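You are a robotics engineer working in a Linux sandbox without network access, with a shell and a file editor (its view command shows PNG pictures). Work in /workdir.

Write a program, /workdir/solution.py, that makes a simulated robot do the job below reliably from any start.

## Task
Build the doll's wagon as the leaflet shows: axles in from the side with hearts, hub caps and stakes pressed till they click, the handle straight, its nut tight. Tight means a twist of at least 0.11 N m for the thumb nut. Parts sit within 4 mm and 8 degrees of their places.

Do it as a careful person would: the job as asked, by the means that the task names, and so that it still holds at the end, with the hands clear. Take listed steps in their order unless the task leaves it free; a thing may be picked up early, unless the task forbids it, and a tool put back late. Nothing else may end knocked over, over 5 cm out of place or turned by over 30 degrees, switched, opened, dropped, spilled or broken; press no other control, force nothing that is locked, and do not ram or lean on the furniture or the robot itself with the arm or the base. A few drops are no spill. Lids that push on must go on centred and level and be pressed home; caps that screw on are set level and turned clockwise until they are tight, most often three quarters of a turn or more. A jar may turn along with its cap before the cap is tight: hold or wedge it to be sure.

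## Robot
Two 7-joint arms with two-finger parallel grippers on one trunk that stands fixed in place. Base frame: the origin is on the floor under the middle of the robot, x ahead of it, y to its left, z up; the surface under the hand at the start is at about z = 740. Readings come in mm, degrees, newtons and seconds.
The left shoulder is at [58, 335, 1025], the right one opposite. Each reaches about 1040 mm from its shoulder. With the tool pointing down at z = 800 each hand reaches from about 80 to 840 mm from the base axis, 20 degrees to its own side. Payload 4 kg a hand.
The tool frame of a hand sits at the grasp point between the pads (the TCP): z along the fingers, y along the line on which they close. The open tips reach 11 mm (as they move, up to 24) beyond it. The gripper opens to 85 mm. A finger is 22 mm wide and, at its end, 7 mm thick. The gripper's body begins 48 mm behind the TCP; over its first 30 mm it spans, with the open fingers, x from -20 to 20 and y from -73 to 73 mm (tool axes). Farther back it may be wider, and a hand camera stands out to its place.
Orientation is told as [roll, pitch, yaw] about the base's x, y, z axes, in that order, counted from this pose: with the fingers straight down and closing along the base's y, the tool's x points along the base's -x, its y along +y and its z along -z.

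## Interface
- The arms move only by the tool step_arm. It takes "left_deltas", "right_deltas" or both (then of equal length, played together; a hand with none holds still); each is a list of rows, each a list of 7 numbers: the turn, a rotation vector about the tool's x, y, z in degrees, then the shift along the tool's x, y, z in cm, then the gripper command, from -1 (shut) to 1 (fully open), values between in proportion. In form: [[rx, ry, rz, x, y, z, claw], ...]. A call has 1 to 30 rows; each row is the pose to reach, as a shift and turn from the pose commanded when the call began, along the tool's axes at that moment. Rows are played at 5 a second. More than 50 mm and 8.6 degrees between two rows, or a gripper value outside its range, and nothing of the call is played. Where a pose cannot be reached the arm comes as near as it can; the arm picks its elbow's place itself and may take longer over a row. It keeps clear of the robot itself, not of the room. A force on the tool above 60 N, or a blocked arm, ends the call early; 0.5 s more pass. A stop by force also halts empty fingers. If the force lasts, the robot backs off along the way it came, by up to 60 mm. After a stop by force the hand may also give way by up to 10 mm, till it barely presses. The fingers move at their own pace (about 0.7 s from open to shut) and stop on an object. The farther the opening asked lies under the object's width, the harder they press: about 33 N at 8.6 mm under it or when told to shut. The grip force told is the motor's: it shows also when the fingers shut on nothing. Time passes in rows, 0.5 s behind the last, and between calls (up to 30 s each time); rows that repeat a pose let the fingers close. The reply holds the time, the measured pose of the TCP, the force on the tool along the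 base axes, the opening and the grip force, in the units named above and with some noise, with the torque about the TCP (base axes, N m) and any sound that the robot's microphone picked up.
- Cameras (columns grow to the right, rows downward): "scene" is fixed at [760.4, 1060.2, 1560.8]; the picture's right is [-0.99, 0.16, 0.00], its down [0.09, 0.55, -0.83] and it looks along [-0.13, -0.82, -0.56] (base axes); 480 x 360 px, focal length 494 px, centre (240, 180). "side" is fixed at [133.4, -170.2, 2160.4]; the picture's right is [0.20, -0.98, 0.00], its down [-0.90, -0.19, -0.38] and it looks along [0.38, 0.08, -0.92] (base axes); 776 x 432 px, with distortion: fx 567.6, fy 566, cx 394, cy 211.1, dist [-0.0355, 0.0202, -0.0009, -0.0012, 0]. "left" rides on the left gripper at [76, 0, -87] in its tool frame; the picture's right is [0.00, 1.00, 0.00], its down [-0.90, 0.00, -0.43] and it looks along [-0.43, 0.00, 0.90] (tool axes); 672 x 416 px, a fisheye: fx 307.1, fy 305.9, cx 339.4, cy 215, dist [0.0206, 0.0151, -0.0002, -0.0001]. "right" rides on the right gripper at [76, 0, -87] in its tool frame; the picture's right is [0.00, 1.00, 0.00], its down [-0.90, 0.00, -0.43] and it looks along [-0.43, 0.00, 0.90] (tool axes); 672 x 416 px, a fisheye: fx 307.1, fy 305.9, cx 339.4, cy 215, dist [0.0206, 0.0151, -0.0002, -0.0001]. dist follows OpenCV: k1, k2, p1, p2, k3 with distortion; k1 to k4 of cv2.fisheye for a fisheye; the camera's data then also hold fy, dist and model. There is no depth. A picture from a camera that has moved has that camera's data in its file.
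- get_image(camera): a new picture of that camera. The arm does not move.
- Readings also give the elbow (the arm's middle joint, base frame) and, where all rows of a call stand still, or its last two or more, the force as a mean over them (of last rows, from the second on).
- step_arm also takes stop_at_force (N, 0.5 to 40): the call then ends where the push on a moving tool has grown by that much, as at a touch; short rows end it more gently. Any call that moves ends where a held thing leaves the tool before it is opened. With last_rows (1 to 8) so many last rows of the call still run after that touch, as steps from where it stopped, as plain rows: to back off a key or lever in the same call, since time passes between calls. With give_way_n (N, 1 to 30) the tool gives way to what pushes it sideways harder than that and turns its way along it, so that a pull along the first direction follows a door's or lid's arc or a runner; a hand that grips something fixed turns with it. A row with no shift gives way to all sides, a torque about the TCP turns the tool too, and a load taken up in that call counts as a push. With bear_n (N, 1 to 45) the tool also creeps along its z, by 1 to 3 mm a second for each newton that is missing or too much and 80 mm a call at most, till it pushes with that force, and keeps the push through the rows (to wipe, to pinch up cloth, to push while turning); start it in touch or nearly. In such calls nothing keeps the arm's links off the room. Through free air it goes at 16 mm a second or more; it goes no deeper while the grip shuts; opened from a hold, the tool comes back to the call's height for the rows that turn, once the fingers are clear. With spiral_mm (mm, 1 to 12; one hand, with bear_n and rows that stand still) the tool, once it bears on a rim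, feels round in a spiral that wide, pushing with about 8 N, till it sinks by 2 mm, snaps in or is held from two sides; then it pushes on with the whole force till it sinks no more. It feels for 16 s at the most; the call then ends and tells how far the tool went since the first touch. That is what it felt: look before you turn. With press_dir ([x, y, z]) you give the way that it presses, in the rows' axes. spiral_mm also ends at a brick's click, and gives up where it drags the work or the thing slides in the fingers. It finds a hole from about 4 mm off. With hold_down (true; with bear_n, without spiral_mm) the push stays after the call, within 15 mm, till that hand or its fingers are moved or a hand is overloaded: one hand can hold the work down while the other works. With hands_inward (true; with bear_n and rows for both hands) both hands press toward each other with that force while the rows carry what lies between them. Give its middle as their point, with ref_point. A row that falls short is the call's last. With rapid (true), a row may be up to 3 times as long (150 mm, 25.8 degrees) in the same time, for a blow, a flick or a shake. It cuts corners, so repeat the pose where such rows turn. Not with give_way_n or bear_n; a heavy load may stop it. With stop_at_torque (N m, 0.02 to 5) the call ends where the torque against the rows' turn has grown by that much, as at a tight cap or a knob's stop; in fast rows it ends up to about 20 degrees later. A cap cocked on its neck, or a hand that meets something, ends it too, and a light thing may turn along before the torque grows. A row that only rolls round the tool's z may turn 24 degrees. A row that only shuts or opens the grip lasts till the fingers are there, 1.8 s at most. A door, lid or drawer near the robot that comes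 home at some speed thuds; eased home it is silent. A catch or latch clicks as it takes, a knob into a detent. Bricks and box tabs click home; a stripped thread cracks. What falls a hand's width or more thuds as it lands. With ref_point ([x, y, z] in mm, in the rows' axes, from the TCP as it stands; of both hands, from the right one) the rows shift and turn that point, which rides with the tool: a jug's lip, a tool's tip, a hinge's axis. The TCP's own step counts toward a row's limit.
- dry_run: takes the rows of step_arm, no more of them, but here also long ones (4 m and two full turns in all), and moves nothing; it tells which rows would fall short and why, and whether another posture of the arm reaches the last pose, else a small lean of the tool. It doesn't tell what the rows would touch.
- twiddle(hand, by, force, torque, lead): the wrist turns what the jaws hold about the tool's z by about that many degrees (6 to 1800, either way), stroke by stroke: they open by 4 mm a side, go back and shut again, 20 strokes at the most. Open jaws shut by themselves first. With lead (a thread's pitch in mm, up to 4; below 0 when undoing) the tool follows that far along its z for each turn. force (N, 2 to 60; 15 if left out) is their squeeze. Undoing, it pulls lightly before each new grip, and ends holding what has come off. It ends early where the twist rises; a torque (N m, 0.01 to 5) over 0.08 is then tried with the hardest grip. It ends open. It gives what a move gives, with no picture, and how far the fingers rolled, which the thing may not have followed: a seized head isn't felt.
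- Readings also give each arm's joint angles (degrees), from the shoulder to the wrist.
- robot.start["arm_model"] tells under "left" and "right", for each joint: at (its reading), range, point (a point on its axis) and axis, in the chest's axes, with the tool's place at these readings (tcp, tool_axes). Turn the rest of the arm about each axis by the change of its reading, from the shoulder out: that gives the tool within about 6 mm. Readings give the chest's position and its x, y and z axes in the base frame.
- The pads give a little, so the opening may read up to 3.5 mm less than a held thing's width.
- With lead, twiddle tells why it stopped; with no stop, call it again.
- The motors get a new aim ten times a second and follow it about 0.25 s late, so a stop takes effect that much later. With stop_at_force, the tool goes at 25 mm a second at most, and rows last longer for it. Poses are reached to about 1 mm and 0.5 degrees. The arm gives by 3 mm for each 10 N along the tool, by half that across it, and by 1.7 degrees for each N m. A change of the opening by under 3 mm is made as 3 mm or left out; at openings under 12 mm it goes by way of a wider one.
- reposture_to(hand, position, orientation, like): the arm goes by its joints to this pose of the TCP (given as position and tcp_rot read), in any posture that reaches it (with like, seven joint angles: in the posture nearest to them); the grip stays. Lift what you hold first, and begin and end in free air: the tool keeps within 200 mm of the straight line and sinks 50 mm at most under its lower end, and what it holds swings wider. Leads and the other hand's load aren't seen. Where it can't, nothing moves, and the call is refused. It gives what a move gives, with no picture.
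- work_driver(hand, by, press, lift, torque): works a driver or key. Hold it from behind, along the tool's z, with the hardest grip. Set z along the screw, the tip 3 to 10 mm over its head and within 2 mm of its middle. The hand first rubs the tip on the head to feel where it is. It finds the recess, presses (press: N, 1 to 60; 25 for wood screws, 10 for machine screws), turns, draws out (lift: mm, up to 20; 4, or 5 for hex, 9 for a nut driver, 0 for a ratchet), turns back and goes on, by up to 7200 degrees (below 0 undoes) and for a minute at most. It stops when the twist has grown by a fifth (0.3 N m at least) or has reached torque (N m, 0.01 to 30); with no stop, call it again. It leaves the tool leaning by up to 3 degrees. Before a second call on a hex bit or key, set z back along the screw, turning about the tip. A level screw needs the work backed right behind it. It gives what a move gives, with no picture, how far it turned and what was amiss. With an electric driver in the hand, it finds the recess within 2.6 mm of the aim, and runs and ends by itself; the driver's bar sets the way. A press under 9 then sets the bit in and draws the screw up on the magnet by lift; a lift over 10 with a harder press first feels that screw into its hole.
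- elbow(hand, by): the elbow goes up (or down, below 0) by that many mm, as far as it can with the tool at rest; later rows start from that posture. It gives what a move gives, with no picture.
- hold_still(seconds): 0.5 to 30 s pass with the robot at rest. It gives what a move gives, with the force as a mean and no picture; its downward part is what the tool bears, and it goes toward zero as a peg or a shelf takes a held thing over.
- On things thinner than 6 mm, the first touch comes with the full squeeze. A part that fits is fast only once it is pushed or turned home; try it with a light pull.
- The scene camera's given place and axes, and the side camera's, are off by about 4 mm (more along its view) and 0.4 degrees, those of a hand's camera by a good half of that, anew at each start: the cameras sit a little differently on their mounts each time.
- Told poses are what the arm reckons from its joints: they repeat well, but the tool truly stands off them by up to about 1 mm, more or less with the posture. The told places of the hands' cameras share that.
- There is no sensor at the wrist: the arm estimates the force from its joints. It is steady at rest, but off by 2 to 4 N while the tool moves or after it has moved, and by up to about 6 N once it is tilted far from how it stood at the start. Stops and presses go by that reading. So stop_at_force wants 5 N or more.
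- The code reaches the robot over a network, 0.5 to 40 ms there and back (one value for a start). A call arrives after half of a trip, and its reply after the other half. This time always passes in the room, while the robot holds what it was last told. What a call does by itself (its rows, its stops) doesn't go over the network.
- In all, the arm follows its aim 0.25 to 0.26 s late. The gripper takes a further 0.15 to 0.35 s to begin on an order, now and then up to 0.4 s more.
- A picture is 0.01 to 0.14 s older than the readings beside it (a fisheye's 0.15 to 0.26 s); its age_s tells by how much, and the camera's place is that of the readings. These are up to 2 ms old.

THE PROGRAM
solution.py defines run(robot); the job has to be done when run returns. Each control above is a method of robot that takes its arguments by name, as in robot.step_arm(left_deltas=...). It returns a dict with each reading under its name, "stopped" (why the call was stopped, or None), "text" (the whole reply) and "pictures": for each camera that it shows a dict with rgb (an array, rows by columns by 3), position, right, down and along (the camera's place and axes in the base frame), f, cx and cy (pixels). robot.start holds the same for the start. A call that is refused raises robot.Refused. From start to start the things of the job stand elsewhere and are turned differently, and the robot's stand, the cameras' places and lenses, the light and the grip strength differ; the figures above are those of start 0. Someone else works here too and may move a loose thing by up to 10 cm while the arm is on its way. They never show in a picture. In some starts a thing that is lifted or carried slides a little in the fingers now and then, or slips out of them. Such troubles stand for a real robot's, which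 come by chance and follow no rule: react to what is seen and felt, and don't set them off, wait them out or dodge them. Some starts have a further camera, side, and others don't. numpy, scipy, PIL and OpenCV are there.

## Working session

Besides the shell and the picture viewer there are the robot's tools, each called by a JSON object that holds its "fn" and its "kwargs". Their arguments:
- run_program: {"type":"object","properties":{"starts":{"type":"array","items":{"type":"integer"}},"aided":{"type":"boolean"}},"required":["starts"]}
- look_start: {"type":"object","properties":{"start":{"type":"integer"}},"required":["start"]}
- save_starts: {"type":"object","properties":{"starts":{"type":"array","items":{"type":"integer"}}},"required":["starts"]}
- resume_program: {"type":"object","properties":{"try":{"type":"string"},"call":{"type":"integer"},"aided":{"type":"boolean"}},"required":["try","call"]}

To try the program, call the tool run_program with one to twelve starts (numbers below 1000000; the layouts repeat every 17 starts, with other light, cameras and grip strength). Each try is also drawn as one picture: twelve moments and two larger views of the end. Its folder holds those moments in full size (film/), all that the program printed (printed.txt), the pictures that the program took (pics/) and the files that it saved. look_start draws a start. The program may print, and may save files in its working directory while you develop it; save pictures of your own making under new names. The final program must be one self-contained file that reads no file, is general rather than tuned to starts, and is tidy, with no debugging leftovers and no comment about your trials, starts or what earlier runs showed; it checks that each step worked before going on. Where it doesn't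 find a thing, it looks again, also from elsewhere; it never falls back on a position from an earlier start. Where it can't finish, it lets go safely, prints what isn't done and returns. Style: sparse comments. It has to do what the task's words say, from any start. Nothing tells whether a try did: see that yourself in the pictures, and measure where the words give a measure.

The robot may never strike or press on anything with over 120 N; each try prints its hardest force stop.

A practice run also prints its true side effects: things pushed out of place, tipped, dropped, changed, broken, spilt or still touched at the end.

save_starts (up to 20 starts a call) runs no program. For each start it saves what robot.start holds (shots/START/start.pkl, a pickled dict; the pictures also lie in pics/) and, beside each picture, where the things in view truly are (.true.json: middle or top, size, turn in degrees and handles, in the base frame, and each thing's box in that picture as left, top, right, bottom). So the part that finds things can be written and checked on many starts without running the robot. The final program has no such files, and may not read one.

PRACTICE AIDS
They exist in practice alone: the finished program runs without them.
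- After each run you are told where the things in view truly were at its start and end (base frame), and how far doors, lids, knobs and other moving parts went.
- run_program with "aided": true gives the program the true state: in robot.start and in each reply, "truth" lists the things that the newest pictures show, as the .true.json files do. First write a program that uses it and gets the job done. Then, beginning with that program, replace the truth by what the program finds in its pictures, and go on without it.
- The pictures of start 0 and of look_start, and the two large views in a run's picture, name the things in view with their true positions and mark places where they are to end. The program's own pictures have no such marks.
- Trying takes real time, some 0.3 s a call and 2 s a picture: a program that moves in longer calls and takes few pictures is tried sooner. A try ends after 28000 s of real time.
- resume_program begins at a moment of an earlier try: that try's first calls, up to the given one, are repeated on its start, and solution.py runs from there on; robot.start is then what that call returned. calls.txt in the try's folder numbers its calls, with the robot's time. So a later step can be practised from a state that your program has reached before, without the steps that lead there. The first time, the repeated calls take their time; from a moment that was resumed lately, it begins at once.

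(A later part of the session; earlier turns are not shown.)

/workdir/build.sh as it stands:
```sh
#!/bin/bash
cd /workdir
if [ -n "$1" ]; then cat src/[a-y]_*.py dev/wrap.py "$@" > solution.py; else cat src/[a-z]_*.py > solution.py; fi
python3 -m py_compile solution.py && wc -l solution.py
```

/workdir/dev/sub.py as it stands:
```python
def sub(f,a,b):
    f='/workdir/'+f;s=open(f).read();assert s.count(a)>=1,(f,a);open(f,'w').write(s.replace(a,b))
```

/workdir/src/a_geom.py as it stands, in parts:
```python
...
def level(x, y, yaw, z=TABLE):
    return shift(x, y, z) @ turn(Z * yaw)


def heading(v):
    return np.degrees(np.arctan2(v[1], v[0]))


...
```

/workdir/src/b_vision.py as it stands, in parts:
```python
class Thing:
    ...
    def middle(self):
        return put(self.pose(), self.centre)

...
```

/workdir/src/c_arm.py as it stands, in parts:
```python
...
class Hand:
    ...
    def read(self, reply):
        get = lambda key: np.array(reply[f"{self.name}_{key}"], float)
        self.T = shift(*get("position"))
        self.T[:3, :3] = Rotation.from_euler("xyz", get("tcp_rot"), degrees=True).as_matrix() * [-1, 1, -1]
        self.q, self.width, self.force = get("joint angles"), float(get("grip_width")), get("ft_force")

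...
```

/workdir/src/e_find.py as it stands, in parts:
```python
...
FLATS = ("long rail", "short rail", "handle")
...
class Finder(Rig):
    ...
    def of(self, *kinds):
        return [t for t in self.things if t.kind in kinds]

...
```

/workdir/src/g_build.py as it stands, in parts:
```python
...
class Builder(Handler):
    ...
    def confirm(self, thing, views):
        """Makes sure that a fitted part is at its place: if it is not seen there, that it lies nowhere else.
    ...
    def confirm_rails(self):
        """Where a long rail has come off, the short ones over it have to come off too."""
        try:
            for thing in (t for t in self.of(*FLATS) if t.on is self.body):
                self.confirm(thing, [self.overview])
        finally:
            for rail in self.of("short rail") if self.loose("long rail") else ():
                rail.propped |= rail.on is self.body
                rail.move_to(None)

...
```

```bash
cd /workdir && cat src/d_rig.py src/e_find.py
```

```text
def pointing(yaw, tilt=0.0):
    """The tool pointing down, turned by yaw and tilted with its camera side up."""
    return turn(Z * yaw) @ turn(Y * (180 + tilt))


def eased(count):
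    """Shares of a way for its rows: evenly spaced but for a gentle start and end."""
    pace = np.minimum(np.minimum(np.arange(count + 3) + 1, np.arange(count + 3)[::-1] + 1) / 2.5, 1)
    return np.cumsum(pace) / pace.sum()


def rows_for(A, B, step=38.0):
    return int(max(norm(B[:3, 3] - A[:3, 3]) / step, norm(turn_of(inv(A) @ B)) / min(7.0, step / 2))) + 1


TOP = Thing("table", shift(), solids=[box((180, 1100), (-1000, 1500), (TABLE - 40, TABLE))])
WALL = -535
TRUNK = Thing("trunk", shift(), solids=[box((-200, 150), (-480, 480), (0, 830)), box((-200, 90), (-90, 90), (0, 1700))])


def furniture(block):
    """The walls, the leaflets and the chair kit, which stand round the four-hole block."""
    leaflets = [Solid([(x, y, z) for x, z in ((42, 0), (183, 265), (245, 0)) for y in ys], "paper")
                for ys in ((-180, 252), (588, 1020))]
    return Thing("room", shift(*block.T[:3, 3]), solids=leaflets + [
        box((-900, 400), (-900, WALL), (-700, 1500)), box((250, 600), (-900, 1500), (-700, 1500)),
        box((-220, -120), (476, 666), (0, 160), "rods"), box((-230, 42), (600, 1100), (0, 30))])


class Rig:
    """The two arms in the room: moving without touching, and looking."""

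    def __init__(self, robot):
        self.robot = robot
        self.hands = self.left, self.right = [Hand(robot.start, name) for name in ("left", "right")]
        self.things, self.fixed, self.clicks = [], [TRUNK], 0

    def call(self, control, **arguments):
        try:
            reply = getattr(self.robot, control)(**arguments)
        except self.robot.Refused as refusal:
            raise Trouble(f"a move was refused: {refusal}") from None
        if control != "get_image":
            for hand in self.hands:
                hand.read(reply)
            self.clicks += str(reply.get("heard")).count("snap")
        return reply

    def other(self, hand):
        return self.right if hand is self.left else self.left

    def idle(self):
        return [hand for hand in self.hands if not hand.busy]

    def load(self, hand):
        return [t for t in self.things if t.rides(hand)]

    def scene(self):
        return [t for t in self.things if not t.lost] + self.fixed[1:]

    def lose(self, hand):
        for thing in self.load(hand):
            if thing.on is hand or thing.on.kind == "axle":
                thing.move_to(None)
                thing.lost = True

    def clutter(self, *skip):
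        return [p for t in self.scene() + [TRUNK] if not any(t.rides(s) for s in skip) for p in t.pieces()]

    def obstacles(self, hand, skip=()):
        """What the hand has to miss; an idle other hand counts as parked."""
        other = self.other(hand)
        return self.clutter(hand, *skip) + (other.pieces() if other.busy else other.parked)

    def cost(self, hand, T, width, obstacles):
        """How bad it is for the hand to be at T; infinite if it cannot be."""
        q, strain = hand.posture(T, 1)
        if strain >= 1:
            return np.inf
        pieces = hand.pieces(T, width, q)
        gap = separation(pieces, obstacles, 10)
        return np.inf if gap < 1 or separation(pieces, TOP.pieces(), 1) < 0.5 else strain + 3 / gap - 0.3

    def play(self, paths, **options):
        """Moves each hand through its poses; returns why they stopped short, if they did."""
        for first in range(0, len(next(iter(paths.values()))), 28):
            parts = {hand: [hand.aim] + poses[first:first + 28] for hand, poses in paths.items()}
            rows = {f"{hand.name}_deltas": [[*map(float, turn_of(D)), *map(float, D[:3, 3] / 10), hand.claw]
                                            for D in inv(hand.aim) @ part[1:]] for hand, part in parts.items()}
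            reply = self.call("step_arm", **rows, **options)
            touched = "force on the tool changed" in (reply["stopped"] or "")
            for hand, part in parts.items():
                if touched:
                    fine = [between(A, B, s) for A, B in zip(part, part[1:]) for s in np.linspace(0, 1, 12)]
                    hand.aim = min(fine, key=lambda T: norm(T[:3, 3] - hand.T[:3, 3]))
                elif reply["stopped"] or f"{hand.name} hand out of reach" in reply["text"]:
                    hand.aim = hand.T
                else:
                    hand.aim = part[-1]
            for hand in self.hands:
                gone = f"({hand.name} hand): the held thing left" in (reply["stopped"] or "")
                if self.load(hand) and hand.claw == -1 and (gone or hand.width < 1.5):
                    self.lose(hand)
                    raise Trouble(f"something slipped from the {hand.name} hand")
            if reply["stopped"]:
                return reply["stopped"]
        return None

    def lines(self, goals, step, **options):
        shares = eased(max(rows_for(hand.aim, T, step) for hand, T in goals.items()))
        return self.play({hand: [between(hand.aim, T, s) for s in shares] for hand, T in goals.items()}, **options)

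    def line(self, hand, T, step=25.0, **options):
        return self.lines({hand: T}, step, **options)

    def settle(self, hand, T):
        if self.line(hand, T, 20):
            raise Trouble("the arm was stopped")

    def grip(self, hand, width):
        hand.claw = float(np.clip(width / 42.5 - 1, -1, 1))
        self.play({hand: [hand.aim] * 3})

    def leg(self, hand, A, qa, B, qb, steady):
        """Poses and postures from A to B: by the joints, or `steady`, turning only about the vertical."""
        if steady:
            rough = (qb - qa) @ (hand.signs * [1, 0, 0, 0, 0, 0, -1])
            yaw = rough + wrap(heading(B[:3, 1]) - heading(A[:3, 1]) - rough)
            unturned = about(B[:3, 3], turn(-Z * yaw)) @ B
            count = rows_for(A, unturned, 30) + int(abs(yaw) / 6.5)
            poses = [between(A, unturned, s) for s in eased(count)]
            poses = [about(T[:3, 3], turn(Z * yaw * s)) @ T for T, s in zip(poses, eased(count))]
            postures = [hand.joints(T) for T in poses]
            if any(hand.strain(q) > 1.1 for q in postures) or abs(np.diff([qa, *postures], axis=0))[:, 6].max() > 90:
                return None
            return poses, postures
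        rough = [hand.forward(qa + (qb - qa) * s)[0] for s in np.linspace(0, 1, 9)]
        count = int(max(rows_for(a, b, 38 / 10) for a, b in zip(rough, rough[1:])) * 0.8) + 1
        count = max(count, int(max(norm(turn_of(inv(a) @ b)) for a, b in zip(rough, rough[1:])) * 8 / 7) + 1)
        postures = [qa + (qb - qa) * s for s in eased(count)]
        return [hand.forward(q)[0] for q in postures[:-1]] + [B], postures

    def raised(self, hand, T, height):
        """A pose over T, drawn in toward the shoulder as far as need be, and its posture."""
        inward = unit((hand.shoulder - T[:3, 3]) * [1, 1, 0])
        for pull in (0, 50, 100, 160, -60):
            above = shift(*inward * pull + Z * height) @ T
            q, strain = hand.posture(above)
            if strain < 1:
                return above, q
        return None

    def way(self, hand, T, steady, obstacles):
        """The legs of the first clear way to T, or None."""
        start, goal = (hand.T, hand.q), (T, hand.posture(T)[0])
        load = [(s, inv(hand.T) @ P) for t in self.load(hand) for s, P in t.pieces()]

        def gap(P, q):
            return separation(hand.pieces(P, hand.span(), q) + [(s, P @ G) for s, G in load], obstacles, 20)

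        ends = [(gap(P, q) - 1.5, P[:3, 3]) for P, q in (start, goal)]
        if ends[1][0] < -3:
            return None
        turned = shift(*-T[:3, 3]) @ T if steady else pointing(hand.side * np.clip(160 - goal[1][6], 20, 300))
        routes = [[]] + [[self.raised(hand, P, h) for P, h in ((hand.T, a), (T, b)) if h]
                         for a, b in ((60, 0), (0, 60), (60, 60), (130, 0), (0, 130), (130, 130), (220, 220))]
        routes += [route[:1] + [self.raised(hand, shift(x, y * hand.side, 1010) @ turned, 0)] + route[1:]
                   for x, y in ((470, 140), (470, 400)) for route in ([], routes[3], routes[6])]
        out = [self.raised(hand, shift(x, 130 * hand.side) @ P, 50) for P in (hand.T, T) for x in (0, -90, 90)]
        routes += [[stop] for stop in out] + [[a, b] for a in out[:3] for b in routes[2] + out[3:4]]
        for care, route in itertools.product((1.0, 0.4), routes):
            if any(stop is None for stop in route):
                continue
            stops = [start, *route, goal]
            legs = [self.leg(hand, *a, *b, steady) for a, b in zip(stops, stops[1:])]
            if all(legs) and all(gap(P, q) >= min(18 * care, *(min(g, g * care) + care * norm(P[:3, 3] - p) / 5 for g, p in ends))
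                                 for leg in legs for P, q in zip(*leg)):
                return legs
        return None

    def travel(self, hand, T, steady=False):
        other = self.other(hand)
        q = hand.posture(T)[0]
        if q is None:
            raise NoWay("a place is out of reach")
        obstacles = self.clutter(hand) + TOP.pieces()
        near = not other.busy and separation(hand.pieces(T, 85, q), other.pieces(), 130) < 130
        legs = None if near else self.way(hand, T, steady, obstacles + other.pieces())
        if legs is None and not other.busy:
            self.park(other)
            legs = self.way(hand, T, steady, obstacles + other.pieces())
        if legs is None:
            raise NoWay("no clear way")
        for poses, postures in legs:
            # The elbow wanders as the joints turn, so where a wall is or may be near, it is checked more often.
            room = [p for t in self.fixed[1:] for p in t.pieces()]
            gap = min(separation(hand.pieces(P, 0, q)[-2:-1], room, 310 if room else 80) for P, q in zip(poses, postures))
            swing, drift = norm(np.diff(postures, axis=0), axis=1).sum(), np.clip(gap / 4, 15, 60)
            calls = min(int(swing / max(gap / 3.5, 15)) + 1, len(poses) // 2)
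            for part in np.array_split(np.arange(len(poses)), calls):
                stopped = self.play({hand: [poses[i] for i in part]})
                if stopped:
                    raise Trouble(f"stopped on the way: {stopped}")
                if norm(hand.forward(hand.q)[1][1] - hand.forward(postures[part[-1]])[1][1]) > drift:
                    self.reposture(hand, poses[part[-1]], postures[part[-1]])
                hand.aim = between(hand.aim, hand.T, 1 if norm(hand.aim[:3, 3] - hand.T[:3, 3]) > 1.3 else 0.3)
                hand.free = hand.aim

    def reposture(self, hand, T, q):
        angles = Rotation.from_matrix(T[:3, :3] * [-1, 1, -1]).as_euler("xyz", degrees=True)
        with contextlib.suppress(Trouble):
            self.call("reposture_to", hand=hand.name, position=T[:3, 3].tolist(), orientation=angles.tolist(),
                      like=q.tolist())
            hand.aim = T

    def park(self, hand):
        if norm(hand.T[:3, 3] - hand.berth[:3, 3]) > 20:
            yaw = np.clip(180 - hand.q[6], 40, 320)
            other = self.other(hand)
            busy, other.busy = other.busy, True
            try:
                self.travel(hand, hand.berth @ pointing(hand.side * yaw))
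            finally:
                other.busy = busy

    def make_way(self, hand):
        """Parks the other hand if it stands idle near this one."""
        other = self.other(hand)
        if not other.busy and separation(hand.pieces(), other.pieces(), 110) < 110:
            self.park(other)

    def look(self, hand):
        self.call("hold_still", seconds=0.5)
        return View(hand, self.call("get_image", camera=hand.name)["pictures"][hand.name], self.hands)

    def look_at(self, hand, point, distance, stances, aside=0.05):
        """Looks at a point, which is to lie `aside` from the picture's middle away from the fingers, from the first
        of the (yaw, tilt) stances that the arm can take with ease; from farther off if need be."""
        obstacles, barred = self.obstacles(hand) + TOP.pieces(), []
        for far in np.multiply(distance, (1, 1.25, 1.55)):
            options = []
            for rank, (yaw, tilt) in enumerate(stances):
                T = pointing(yaw, tilt)
                T = shift(*point - put(T @ MOUNT, far * unit(Z - aside * Y))) @ T
                q, strain = hand.posture(T)
                options += [(strain + rank / len(stances) / 2, T, q)] * int(strain < 1)
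            for _, T, q in sorted(options, key=lambda option: option[0]):
                if all(norm(T[:3, 3] - p) > 70 for p in barred):
                    if separation(hand.pieces(T, hand.span(), q), obstacles, 25) >= 25:
                        with contextlib.suppress(NoWay):
                            self.travel(hand, T)
                            return self.look(hand)
                        barred.append(T[:3, 3])
        return None


# ---------------------------------------------------------------- finding the parts

KIT = {"body": 1, "rack": 1, "cradle": 1, "long rail": 2, "short rail": 2, "handle": 1, "nut": 1, "cap": 2}
FLATS = ("long rail", "short rail", "handle")
CROSSING = [{"wheel", "axle"}] + [{"stake", kind} for kind in FLATS]


def guesses(thing):
    """Poses to start a fit from: a wheel may lean, a fallen cap may point any way, and an axle may be farther along
    its line or the other way round."""
    if thing.kind == "cap" and thing.on is None and abs(thing.T[2, 2]) < 0.9:
        return [about(thing.middle(), turn(Z * a)) @ thing.T for a in range(0, 360, 30)]
    if thing.kind == "wheel" and thing.on is None and abs(thing.T[2, 2]) < 0.1:
        foot, across = thing.middle() - 28 * Z, unit(np.cross(Z, thing.T[:3, 2]))
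        return [thing.T] + [about(foot + h * Z, turn(across * a)) @ thing.T for a in (-17, 17) for h in (0, 46)]
    if thing.kind != "axle":
        return [thing.T]
    ways = [thing.T] + [about(thing.middle(), turn(Z * 180)) @ thing.T] * (thing.on is None)
    return [T @ shift(0, 0, z) for T in ways for z in (0, -6, 6, -12, 12, -18, 18)]


def nearest(views, thing):
    return sorted(views, key=lambda view: norm(view.pose()[:2, 3] - thing.middle()[:2]))[:6]


def apart(thing, T, rivals):
    centres = put(T, [s.centre for s in thing.solids])
    return all(s.distance(put(inv(R), centres)).min() > 1 for s, R in rivals)


class Finder(Rig):
    """Keeps track of where the things are."""

    def of(self, *kinds):
        return [t for t in self.things if t.kind in kinds]

    def match(self, thing, views, give=FLAT, reach=8, beside=None):
        """Fits a thing, with one `beside` it, to the views; returns the share of its outline that matched and a score."""
        hits, count = fit({thing: give, **({beside: STILL} if beside else {})}, views, self.scene(), reach)[0]
        return hits / max(count, 15), 1.7 * hits - 0.7 * count

    def match_best(self, thing, poses, views, *how):
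        """The same from the best of several first guesses."""
        results = [(self.match(thing, views, *how), thing.T) for thing.T in poses]
        result, thing.T = max(results, key=lambda result: result[0][1])
        return result

    def check(self, thing, views, give=FLAT, reach=10, least=0.5):
        """Fits a thing to the views; where they do not show it, it keeps its pose and False is returned."""
        before = thing.T
        if self.match(thing, views, give, reach)[0] < least:
            thing.T = before
            return False
        return True

    def doubt(self, thing, views):
        """Fits a thing that should not have moved; True if the views show that it has."""
        before = thing.T
        share, score = self.match(thing, views, STILL, 5)
        thing.T = thing.T if share > 0.45 else before
        return score < -12

    def candidates(self, thing, lie, views, low, high, floor=0.0):
        """Poses in which the views seem to show the thing, where no other thing is known to be, the best first."""
        T, colours, yaws = lie
        pieces = [(s, T @ inv(thing.pose()) @ P) for t in {thing, *self.load(thing)} for s, P in t.pieces()]
        pieces += [(s, P) for kind, P in CONTENTS.get(thing.kind, []) for s in SHAPES[kind]]
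        known = [t for t in self.scene() if not t.rides(thing)]
        rivals = [p for t in known if {t.kind, thing.kind} not in CROSSING for p in t.pieces()]
        for score, P in search(pieces, colours, yaws, views, low, high, known, floor):
            if score > 0.3 and apart(thing, P @ T, rivals):
                rivals += [(s, P @ T) for s in thing.solids]
                yield P @ T

    def lies_plainly(self, thing):
        holder = {"wheel": "rack", "axle": "cradle"}.get(thing.kind)
        out = any(separation(thing.pieces(), t.pieces(), 2) >= 2 for t in self.of(holder))
        lies = LIES[thing.kind][:-1 if out else None]
        return any(abs(put(T, thing.centre)[2] + TABLE - thing.middle()[2]) < 2
                   and abs(abs(T[2, 2]) - abs(thing.T[2, 2])) < 0.12 for T, *_ in lies)

    def rest(self, thing, views):
        """Fits a loose thing as it lies on the table or, if that cannot be, propped up on something."""
        result, flat = self.match_best(thing, guesses(thing), views), thing.T
        others = [p for t in self.scene() for p in t.pieces()
                  if not t.rides(thing) and t.kind not in CONTENTS and {t.kind, thing.kind} != {"wheel", "axle"}]
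        sunk = thing.kind not in FLATS and separation(thing.pieces(), others, 0) < -2
        odd = sunk or not self.lies_plainly(thing)
        if len(views) > 1 and (odd or result[0] < 0.75):
            freed = [self.match(thing, views, FREE, reach) for reach in (14, 6)][-1]
            bed = TOP.pieces() + (others if sunk else [])
            for _ in range(6):
                thing.T = shift(0, 0, separation(thing.pieces(), bed, 0) < -1) @ thing.T
            better = freed[0] > result[0] + 0.15 and self.possible(thing)
            result, thing.T = (freed, thing.T) if odd or better else (result, flat)
        if thing.kind in FLATS and thing.T[2, 2] < 0:
            thing.T = thing.T @ about(thing.centre, OVER)
        thing.propped = not self.lies_plainly(thing)
        return result

    def possible(self, thing):
        """Whether a loose thing can lie so: not afloat, not in the table and not in another of its kind."""
        own = [p for t in self.load(thing) for p in t.pieces()]
        alike = [p for t in self.scene() if t.kind == thing.kind and t is not thing for p in t.pieces()]
        rests = separation(own, TOP.pieces(), 0) > -3 and separation(own, self.clutter(thing) + TOP.pieces() * (thing.kind == "wheel"), 4) < 4
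        return apart(thing, thing.T, alike) and (rests or self.lies_plainly(thing))

    def likely(self, thing, views, low, high, count):
        """So many candidates for each way that a thing may lie: on the table, on a rail or on the wagon."""
        floors = [0, 10] if thing.kind == "stake" else [0]
        if self.body.T[2, 3] > TABLE + 50 and thing is not self.body:
            floors += [DECK] + [DECK + 18, DECK + 36] * (thing.kind in FLATS)
        return [T for lie in LIES[thing.kind] for floor in floors
                for T in itertools.islice(self.candidates(thing, lie, views, low, high, floor), count)]

    def recognise(self, thing, views, spot, radius, count=3):
        """Gives a loose thing the pose near a spot that suits the views best; False if none does."""
        low, high = np.maximum(spot[:2] - radius, self.low - 60), np.minimum(spot[:2] + radius, self.high + 60)
        poses = [thing.T] + self.likely(thing, views, low, np.maximum(high, low), count)
        least = 0.4 * thing.solids[0].radius
        best = least, thing.T, thing.propped
        for thing.T in poses:
            share, score = self.rest(thing, nearest(views, thing))
            score *= 0.85 if thing.propped else 1
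            if share > (0.62 if thing.kind == "wheel" else 0.5) and score > best[0] and self.possible(thing):
                best = score, thing.T, thing.propped
        _, thing.T, thing.propped = best
        return best[0] > least

    def has_moved(self, thing, views):
        """Whether the views show a loose thing at a new place, which it is then given."""
        T, before = thing.T, thing.middle()
        doubted, thing.T = self.doubt(thing, views), T
        return doubted and self.recognise(thing, views, before, 110) and norm(thing.middle() - before) > 8

    def watch(self, spot, count=2, distance=260):
        """Pictures of a spot from different sides: one from above, then aslant."""
        views, idle = [], sorted(self.idle(), key=lambda hand: norm(hand.shoulder - spot))
        for hand, yaw in itertools.product(idle, (60, 150, 300, 240, 20)):
            if len(views) < count:
                stances = [(heading(spot - hand.shoulder) + hand.side * (yaw + a), tilt)
                           for tilt in ((-12, -22, 0, 30) if views else (10, -10, 30, -25)) for a in (0, 20, -20)]
                views += filter(None, [self.look_at(hand, spot, distance, stances, 0.2)])
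        return views

    def sweep(self, offset):
        """Pictures from above, each hand's of its half of the table."""
        places = [(430, 360, 20), (770, 350, 20), (680, 110, 40), (420, 110, 100)]
        stances = [(turned, tilt) for tilt in (15, 5, -8, -20) for turned in (0, 25, -20, 50)]
        views = [self.look_at(hand, np.array([x - offset, self.middle + (y + offset) * hand.side, TABLE]), 340,
                              [((yaw + offset + a) * hand.side, b) for a, b in stances])
                 for hand in self.idle() for x, y, yaw in places]
        return [v for v in views if v]

    def hints(self, thing):
        """Spots where a thing may be: where it was last, then whatever looks like it on the table."""
        yield np.r_[thing.middle()[:2], TABLE + 10]
        for offset in (0, 70):
            views = self.sweep(offset)
            if self.recognise(thing, views, self.body.middle(), 900, 5):
                yield thing.middle()
            yield from [put(T, thing.centre) for T in self.likely(thing, views, self.low, self.high, 1)]

    def locate(self, thing):
        thing.lost, last = True, thing.T
        for spot in self.hints(thing):
            views = self.watch(spot, *(4, 210) * (thing.kind == "cap"))
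            for other in self.scene()[:-1]:
                near = norm((other.middle() - spot)[:2]) < 110 + other.solids[0].radius
                if near and other.on is None and other.kind not in ("block", *CONTENTS):
                    self.has_moved(other, views)
            if self.recognise(thing, views, spot, 170):
                there = thing.middle()
                if norm((there - spot)[:2]) < 60 or self.recognise(thing, self.watch(there), there, 40):
                    thing.lost = False
                    return
        thing.T = last
        raise Trouble(f"the {thing.kind} is nowhere to be seen")

    def find_block(self):
        views = [View(h, self.robot.start["pictures"][h.name], self.hands) for h in self.hands]
        for hand in self.hands:
            self.reposture(hand, hand.T, hand.posture(hand.T)[0])
        block = Thing("block", shift())
        for x, y, yaw in ((680, 110, 30), (720, 50, 60), (640, 180, 0)):
            views += filter(None, [self.look_at(h, np.array([x, y * h.side - 60, TABLE]), 380, [(yaw * h.side, 0)])
                                   for h in self.hands])
            for block.T in self.candidates(block, LIES["block"][0], views, (620, -400), (860, 250)):
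                if self.match(block, views[2:])[0] > 0.3:
                    return block, views
        raise Trouble("the work place is not in view")

    def survey(self):
        """Finds all things and, from them, how the cameras sit on the hands."""
        self.things, self.fixed = [], [TRUNK]
        block, views = self.find_block()
        self.things.append(block)
        self.fixed.append(furniture(block))
        self.middle = block.T[1, 3]
        self.right.wall = self.middle + WALL
        self.low, self.high = np.array([200, self.middle - 520]), np.array([980, self.middle + 560])
        for offset in (0, 70):
            views += self.sweep(offset)
            for kind, count in KIT.items():
                found = self.candidates(Thing(kind, shift()), LIES[kind][0], views, self.low, self.high)
                for T in itertools.islice(found, count - len(self.of(kind))):
                    self.things += [Thing(kind, T)] + [Thing(k, T @ P) for k, P in CONTENTS.get(kind, [])]
            missing = [kind for kind, count in KIT.items() if len(self.of(kind)) < count]
            if not missing:
                break
        else:
            raise Trouble(f"not found: {', '.join(missing)}")
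        self.body = self.of("body")[0]
        marks = dict.fromkeys(self.of("body", "block", "cap", *FLATS), FLAT)
        for hand in (self.right, self.left):
            s = hand.side
            for yaw, tilt in ((110, -15), (190, 30), (260, -10)):
                stances = [(s * (yaw + a), tilt * b) for b in (1, 0.5, 0) for a in (0, -25, 25)]
                views += filter(None, [self.look_at(hand, self.body.middle() + (-30, 30 * s, 0), 230, stances)])
            fit(marks, [v for v in views[2:] if v.hand is hand], self.scene(), tune=True)
        for thing in self.things:
            if thing.kind in FLATS:
                self.recognise(thing, nearest(views[2:], thing), thing.middle(), 30)
            else:
                self.match(thing, nearest(views[2:], thing), *[(2, 2, 0, 0, 0, 2), 4] * (thing.kind == "wheel"))
        for _ in CORNERS:
            stake = Thing("stake", self.body.T)
            self.things.append(stake)
            stake.lost = True
            if self.recognise(stake, views[2:], self.body.middle(), 900, 5):
                stake.lost = False
            else:
                self.locate(stake)
```

```bash
cd /workdir && python3 - <<'E'
exec(open('dev/sub.py').read())
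sub('src/g_build.py','''            for thing in (t for t in self.of(*FLATS) if t.on is self.body):
                self.confirm(thing, [self.overview])
''','''            for rail in [t for t in self.of("long rail", "short rail") if t.on is self.body]:
                self.confirm(rail, [self.overview])
''')
E
cat mk; cat dev/t_lies.py; nproc
```

```text
#!/bin/bash
cd /workdir; rm -f /tmp/mk_*.txt
echo "$@" | tr ' ' '\n' | OMP_NUM_THREADS=1 xargs -P2 -I{} sh -c 'timeout 270 python3 -u dev/mock.py {} > /tmp/mk_{}.txt 2>&1'
for a in "$@"; do grep -v -E "^=====|HANDS 3" /tmp/mk_$a.txt | cut -c1-${W:-260} | uniq -c | sed 's/^ *1 //' | head -${H:-9}; done
# kinematic test: a part dropped in each lie at random places; can its step be done?
exec(open("/workdir/dev/mock.py").read().rsplit("if __name__",1)[0])
import re
run,kind,stepname,count=sys.argv[1:5]
d=glob.glob(f'/workdir/runs/{run}*')[0]
n=re.findall(r'^\[(\d+) \d+s\] STEP '+stepname,open(d+'/log.txt').read(),re.M)[0]
extra={'short rail':[shift(0,5,11)@turn(X*90)],'long rail':[shift(0,5,11)@turn(X*90)],'stake':[]}.get(kind,[])
lies=[l[0] for l in LIES[kind][:2 if kind in('wheel','axle') else None]][:1 if kind=='axle' else None]+extra
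rng=np.random.default_rng(int(sys.argv[5]) if sys.argv[5:] else 0)
for li,lie in enumerate(lies):
  if os.environ.get('LIE') and str(li) not in os.environ['LIE']: continue
  out=[]
  for k in range(int(count)):
    job=Mock.__new__(Mock);job.__dict__.update(load(f'{d}/mark_{n}.pkl').__dict__)
    job.t=0;job.expect={};job.notes=[];job.stroke=0;job.step='';job.relays=0;job.target=None;job.ims=[];job.name='x'
    things=job.loose(kind);t=things[0]
    for o in things[1:]: job.things.remove(o)
    while True:
        x,y=rng.uniform(300,900),job.middle+rng.uniform(-420,480)
        if os.environ.get('NEAR'): x,y=job.body.middle()[:2]+rng.uniform(-190,190,2)
        t.T=level(x,y,rng.uniform(0,360))@lie;t.propped=not job.lies_plainly(t)
        if separation(t.pieces(),job.clutter(t),5)>=1 and (not os.environ.get('NEAR') or separation(t.pieces(),[p for o in job.load(job.body) for p in o.pieces()],99)<25): break
    name,step,*args=next(Builder.steps(job));job.step=name;t0=time.time();log=[]
    for f in range(5):
        job.daring=.6*f
        try: step(*args);break
        except SystemError as e: log.append('RELAYS');break
        except Trouble as e:
            log.append(str(e));t.lost=False
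            try: job.free_hands()
            except Exception as e: log.append('free:'+str(e))
            t.lost=False
    out.append(f'{job.relays}' if not log else f'[{x:.0f},{y-job.middle:.0f} r{job.relays} x{len(log)} {log[-1]}]')
    if os.environ.get('V'): print(round(x),round(y-job.middle),out[-1],round(time.time()-t0),flush=True)
    job.notes=[n for n in job.notes if 'wheel -2' not in n]
    if job.notes: out.append('('+job.notes[0][len(name)+2:][:40]+')')
  print(kind,li,' '.join(out),flush=True)
2
```

```bash
cd /workdir && time W=200 timeout 560 ./mk 0 3 2>&1 | tail -40
```

```text
{'axles': (490, -110, 0), 'wheels': (490, -150, 180), 'upright': (480, -160, 80)}
last check: HIT right wheel -5 ['attempt2110', 'inspect2041'] [0, 1] [417. -79. 804.]
last check: HIT right wheel -5 ['attempt2110', 'inspect2041'] [0, 1] [ 396. -201.  804.]
0 left 0 relays 6 sim 1849 cpu 44
{'axles': (490, -150, 10), 'wheels': (490, -130, 180), 'upright': (500, -140, 80)}
last check: HIT right wheel -5 ['attempt2110', 'inspect2041'] [0, 1] [437. -59. 804.]
last check: HIT right wheel -5 ['attempt2110', 'inspect2041'] [0, 1] [ 416. -181.  804.]
3 left 0 relays 4 sim 1912 cpu 33
real	0m44.061s
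user	1m17.049s
sys	0m0.083s
```

```bash
cd /workdir && (V=1 LIE=1 timeout 280 python3 -u dev/t_lies.py 051_start2023 'short rail' 'front rail' 6 > /tmp/a.txt 2>&1 & V=1 LIE=1 timeout 280 python3 -u dev/t_lies.py 051_start2023 'nut' 'thumb nut' 5 > /tmp/b.txt 2>&1; wait); cat /tmp/a.txt /tmp/b.txt | cut -c1-250; grep -n "def locate" -A14 dev/mock.py; grep -n "^LIES" -A22 src/b_vision.py
```

```text
310 312 [310,312 r17 x4 RELAYS] 37
664 237 [664,237 r17 x4 RELAYS] 46
861 314 [861,314 r17 x4 RELAYS] 42
814 -390 [814,-390 r5 x5 the short rail cannot be taken] 1
405 357 [405,357 r17 x4 RELAYS] 55
375 184 [375,184 r17 x4 RELAYS] 43
short rail 1 [310,312 r17 x4 RELAYS] [664,237 r17 x4 RELAYS] [861,314 r17 x4 RELAYS] [814,-390 r5 x5 the short rail cannot be taken] [405,357 r17 x4 RELAYS] [375,184 r17 x4 RELAYS]
682 -177 1 2
310 312 1 2
664 237 1 4
861 314 1 2
814 -390 [814,-390 r5 x5 the nut cannot be taken] 2
nut 1 1 1 1 1 [814,-390 r5 x5 the nut cannot be taken]
92:    def locate(s,t):
93-        t.lost=False
94-        if t.kind=='nut' and .5<abs(t.T[2,2])<.9: t.T=level(*t.middle()[:2],0)
95-    def press(s,ways,most): s.clicks+=1;s.t+=6;return True
96-    def move_aside(s,t):
97-        if s.relays>16: raise SystemError('relays '+s.step+t.kind)
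98-        s.relays+=1;super().move_aside(t)
99-    def tidy_up(s):
100-        s.fails=getattr(s,'fails',0)+1
101-        if s.fails>2: raise SystemError('fails')
102-        super().tidy_up()
103-    def steps(s):
104-        for x in super().steps():
105-            if s.step!=x[0] and x[0] in('second front wheel','rear left stake','last check'): s.ims.append(topmap(s.things+s.fixed[1:],s.name+' '+x[0]))
106-            s.step=x[0];yield x
281:LIES = {
282-    "body": [(OVER, {"red": 10, "wood": 50}, range(0, 360, 4)),
283-             (shift(0, 0, DECK), {"red": DECK, "wood": 40}, range(0, 360, 4))],
284-    "rack": [(shift(), {"brown": 16, "black": 52}, range(0, 180, 4))],
285-    "cradle": [(shift(), {"brown": 12, "pale": 23}, range(0, 360, 3))],
286-    "block": [(shift(), {"brown": 18, "dot": 20}, range(0, 180, 3))],
287-    "long rail": [(shift(), {"white": 10, "dot": 10}, np.arange(0, 180, 1.5)),
288-                  (ON_EDGE, {"white": 17}, np.arange(0, 180, 1.5))],
289-    "short rail": [(shift(), {"blue": 7}, range(0, 180, 4)), (ON_EDGE, {"blue": 15}, range(0, 180, 4))],
290-    "handle": [(shift(-45), {"red": 6}, range(0, 360, 5))],
291-    "nut": [(shift(), {"brass": 9}, [0]), (shift(-7, 0, 12) @ STANDING, {"brass": 16}, range(0, 180, 20))],
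292-    "cap": [(OVER, {"blue": 8}, [0]), (shift(6.5, 0, 8.8) @ STANDING, {"blue": 11}, range(0, 360, 30)),
293-            (shift(5.1, 0, 12.8) @ turn(Y * 52), {"blue": 11}, (0, 180)), (shift(0, 0, 13), {"blue": 8}, [0])],
294-    "stake": [(shift(23.8, 0, 10.8) @ turn(Y * 82), {"wood": 9}, range(0, 360, 12))],
295-    "wheel": [(shift(0, 0, 7), {"yellow": 14, "black": 12}, [0])]
296-             + [(shift(0, 0, z) @ STANDING, {"black": z + 18}, range(0, 180, 10)) for z in (28, 34)],
297-    "axle": [(shift(81.5, 0, z) @ turn(Y * slope), {"pale": height}, range(0, 360, 2))
298-             for z, slope, height in ((2.9, 92.3, 8), (44, 77, 28), (21, 90, 23))],
299-}
300-CONTENTS = {"rack": [("wheel", T) for T in WHEEL_SLOTS], "cradle": [("axle", T) for T in AXLE_SLOTS]}
301-CELL = 2.0
302-
303-
```

```bash
cd /workdir && python3 - <<'E'
exec(open('dev/sub.py').read())
sub('dev/mock.py',"""t.T=level(*t.middle()[:2],0)
""","""t.T=level(*t.middle()[:2],0)
        if t.kind in FLATS and .5<abs(t.T[2,2])<.9: t.T=level(*t.middle()[:2],heading(t.T[:3,0]));t.propped=False
""")
E
(V=1 LIE=1 timeout 280 python3 -u dev/t_lies.py 051_start2023 'short rail' 'front rail' 8 > /tmp/a.txt 2>&1 & V=1 LIE=01 timeout 280 python3 -u dev/t_lies.py 051_start2023 'long rail' 'left rail' 6 > /tmp/b.txt 2>&1; wait); cat /tmp/a.txt /tmp/b.txt | cut -c1-250
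```

```text
310 312 1 2
664 237 1 3
861 314 1 3
814 -390 [814,-390 r5 x5 the short rail cannot be taken] 1
405 357 1 3
375 184 1 3
515 94 1 4
657 -116 1 4
short rail 1 1 1 1 [814,-390 r5 x5 the short rail cannot be taken] 1 1 1 1
310 312 0 1
664 237 0 1
861 314 0 1
375 184 0 1
657 -116 1 4
350 329 0 1
long rail 0 0 0 0 0 1 0
444 369 1 3
502 -285 1 5
363 146 1 3
564 439 [564,439 r5 x5 the long rail cannot be taken] 2
555 138 1 3
598 56 1 3
long rail 1 1 1 1 [564,439 r5 x5 the long rail cannot be taken] 1 1
```

```bash
cd /workdir && ./build.sh dev/y1.py && cat dev/y1.py
```

```text
2282 solution.py
LIMIT[:] = 6, None
run = guarded(full)
```

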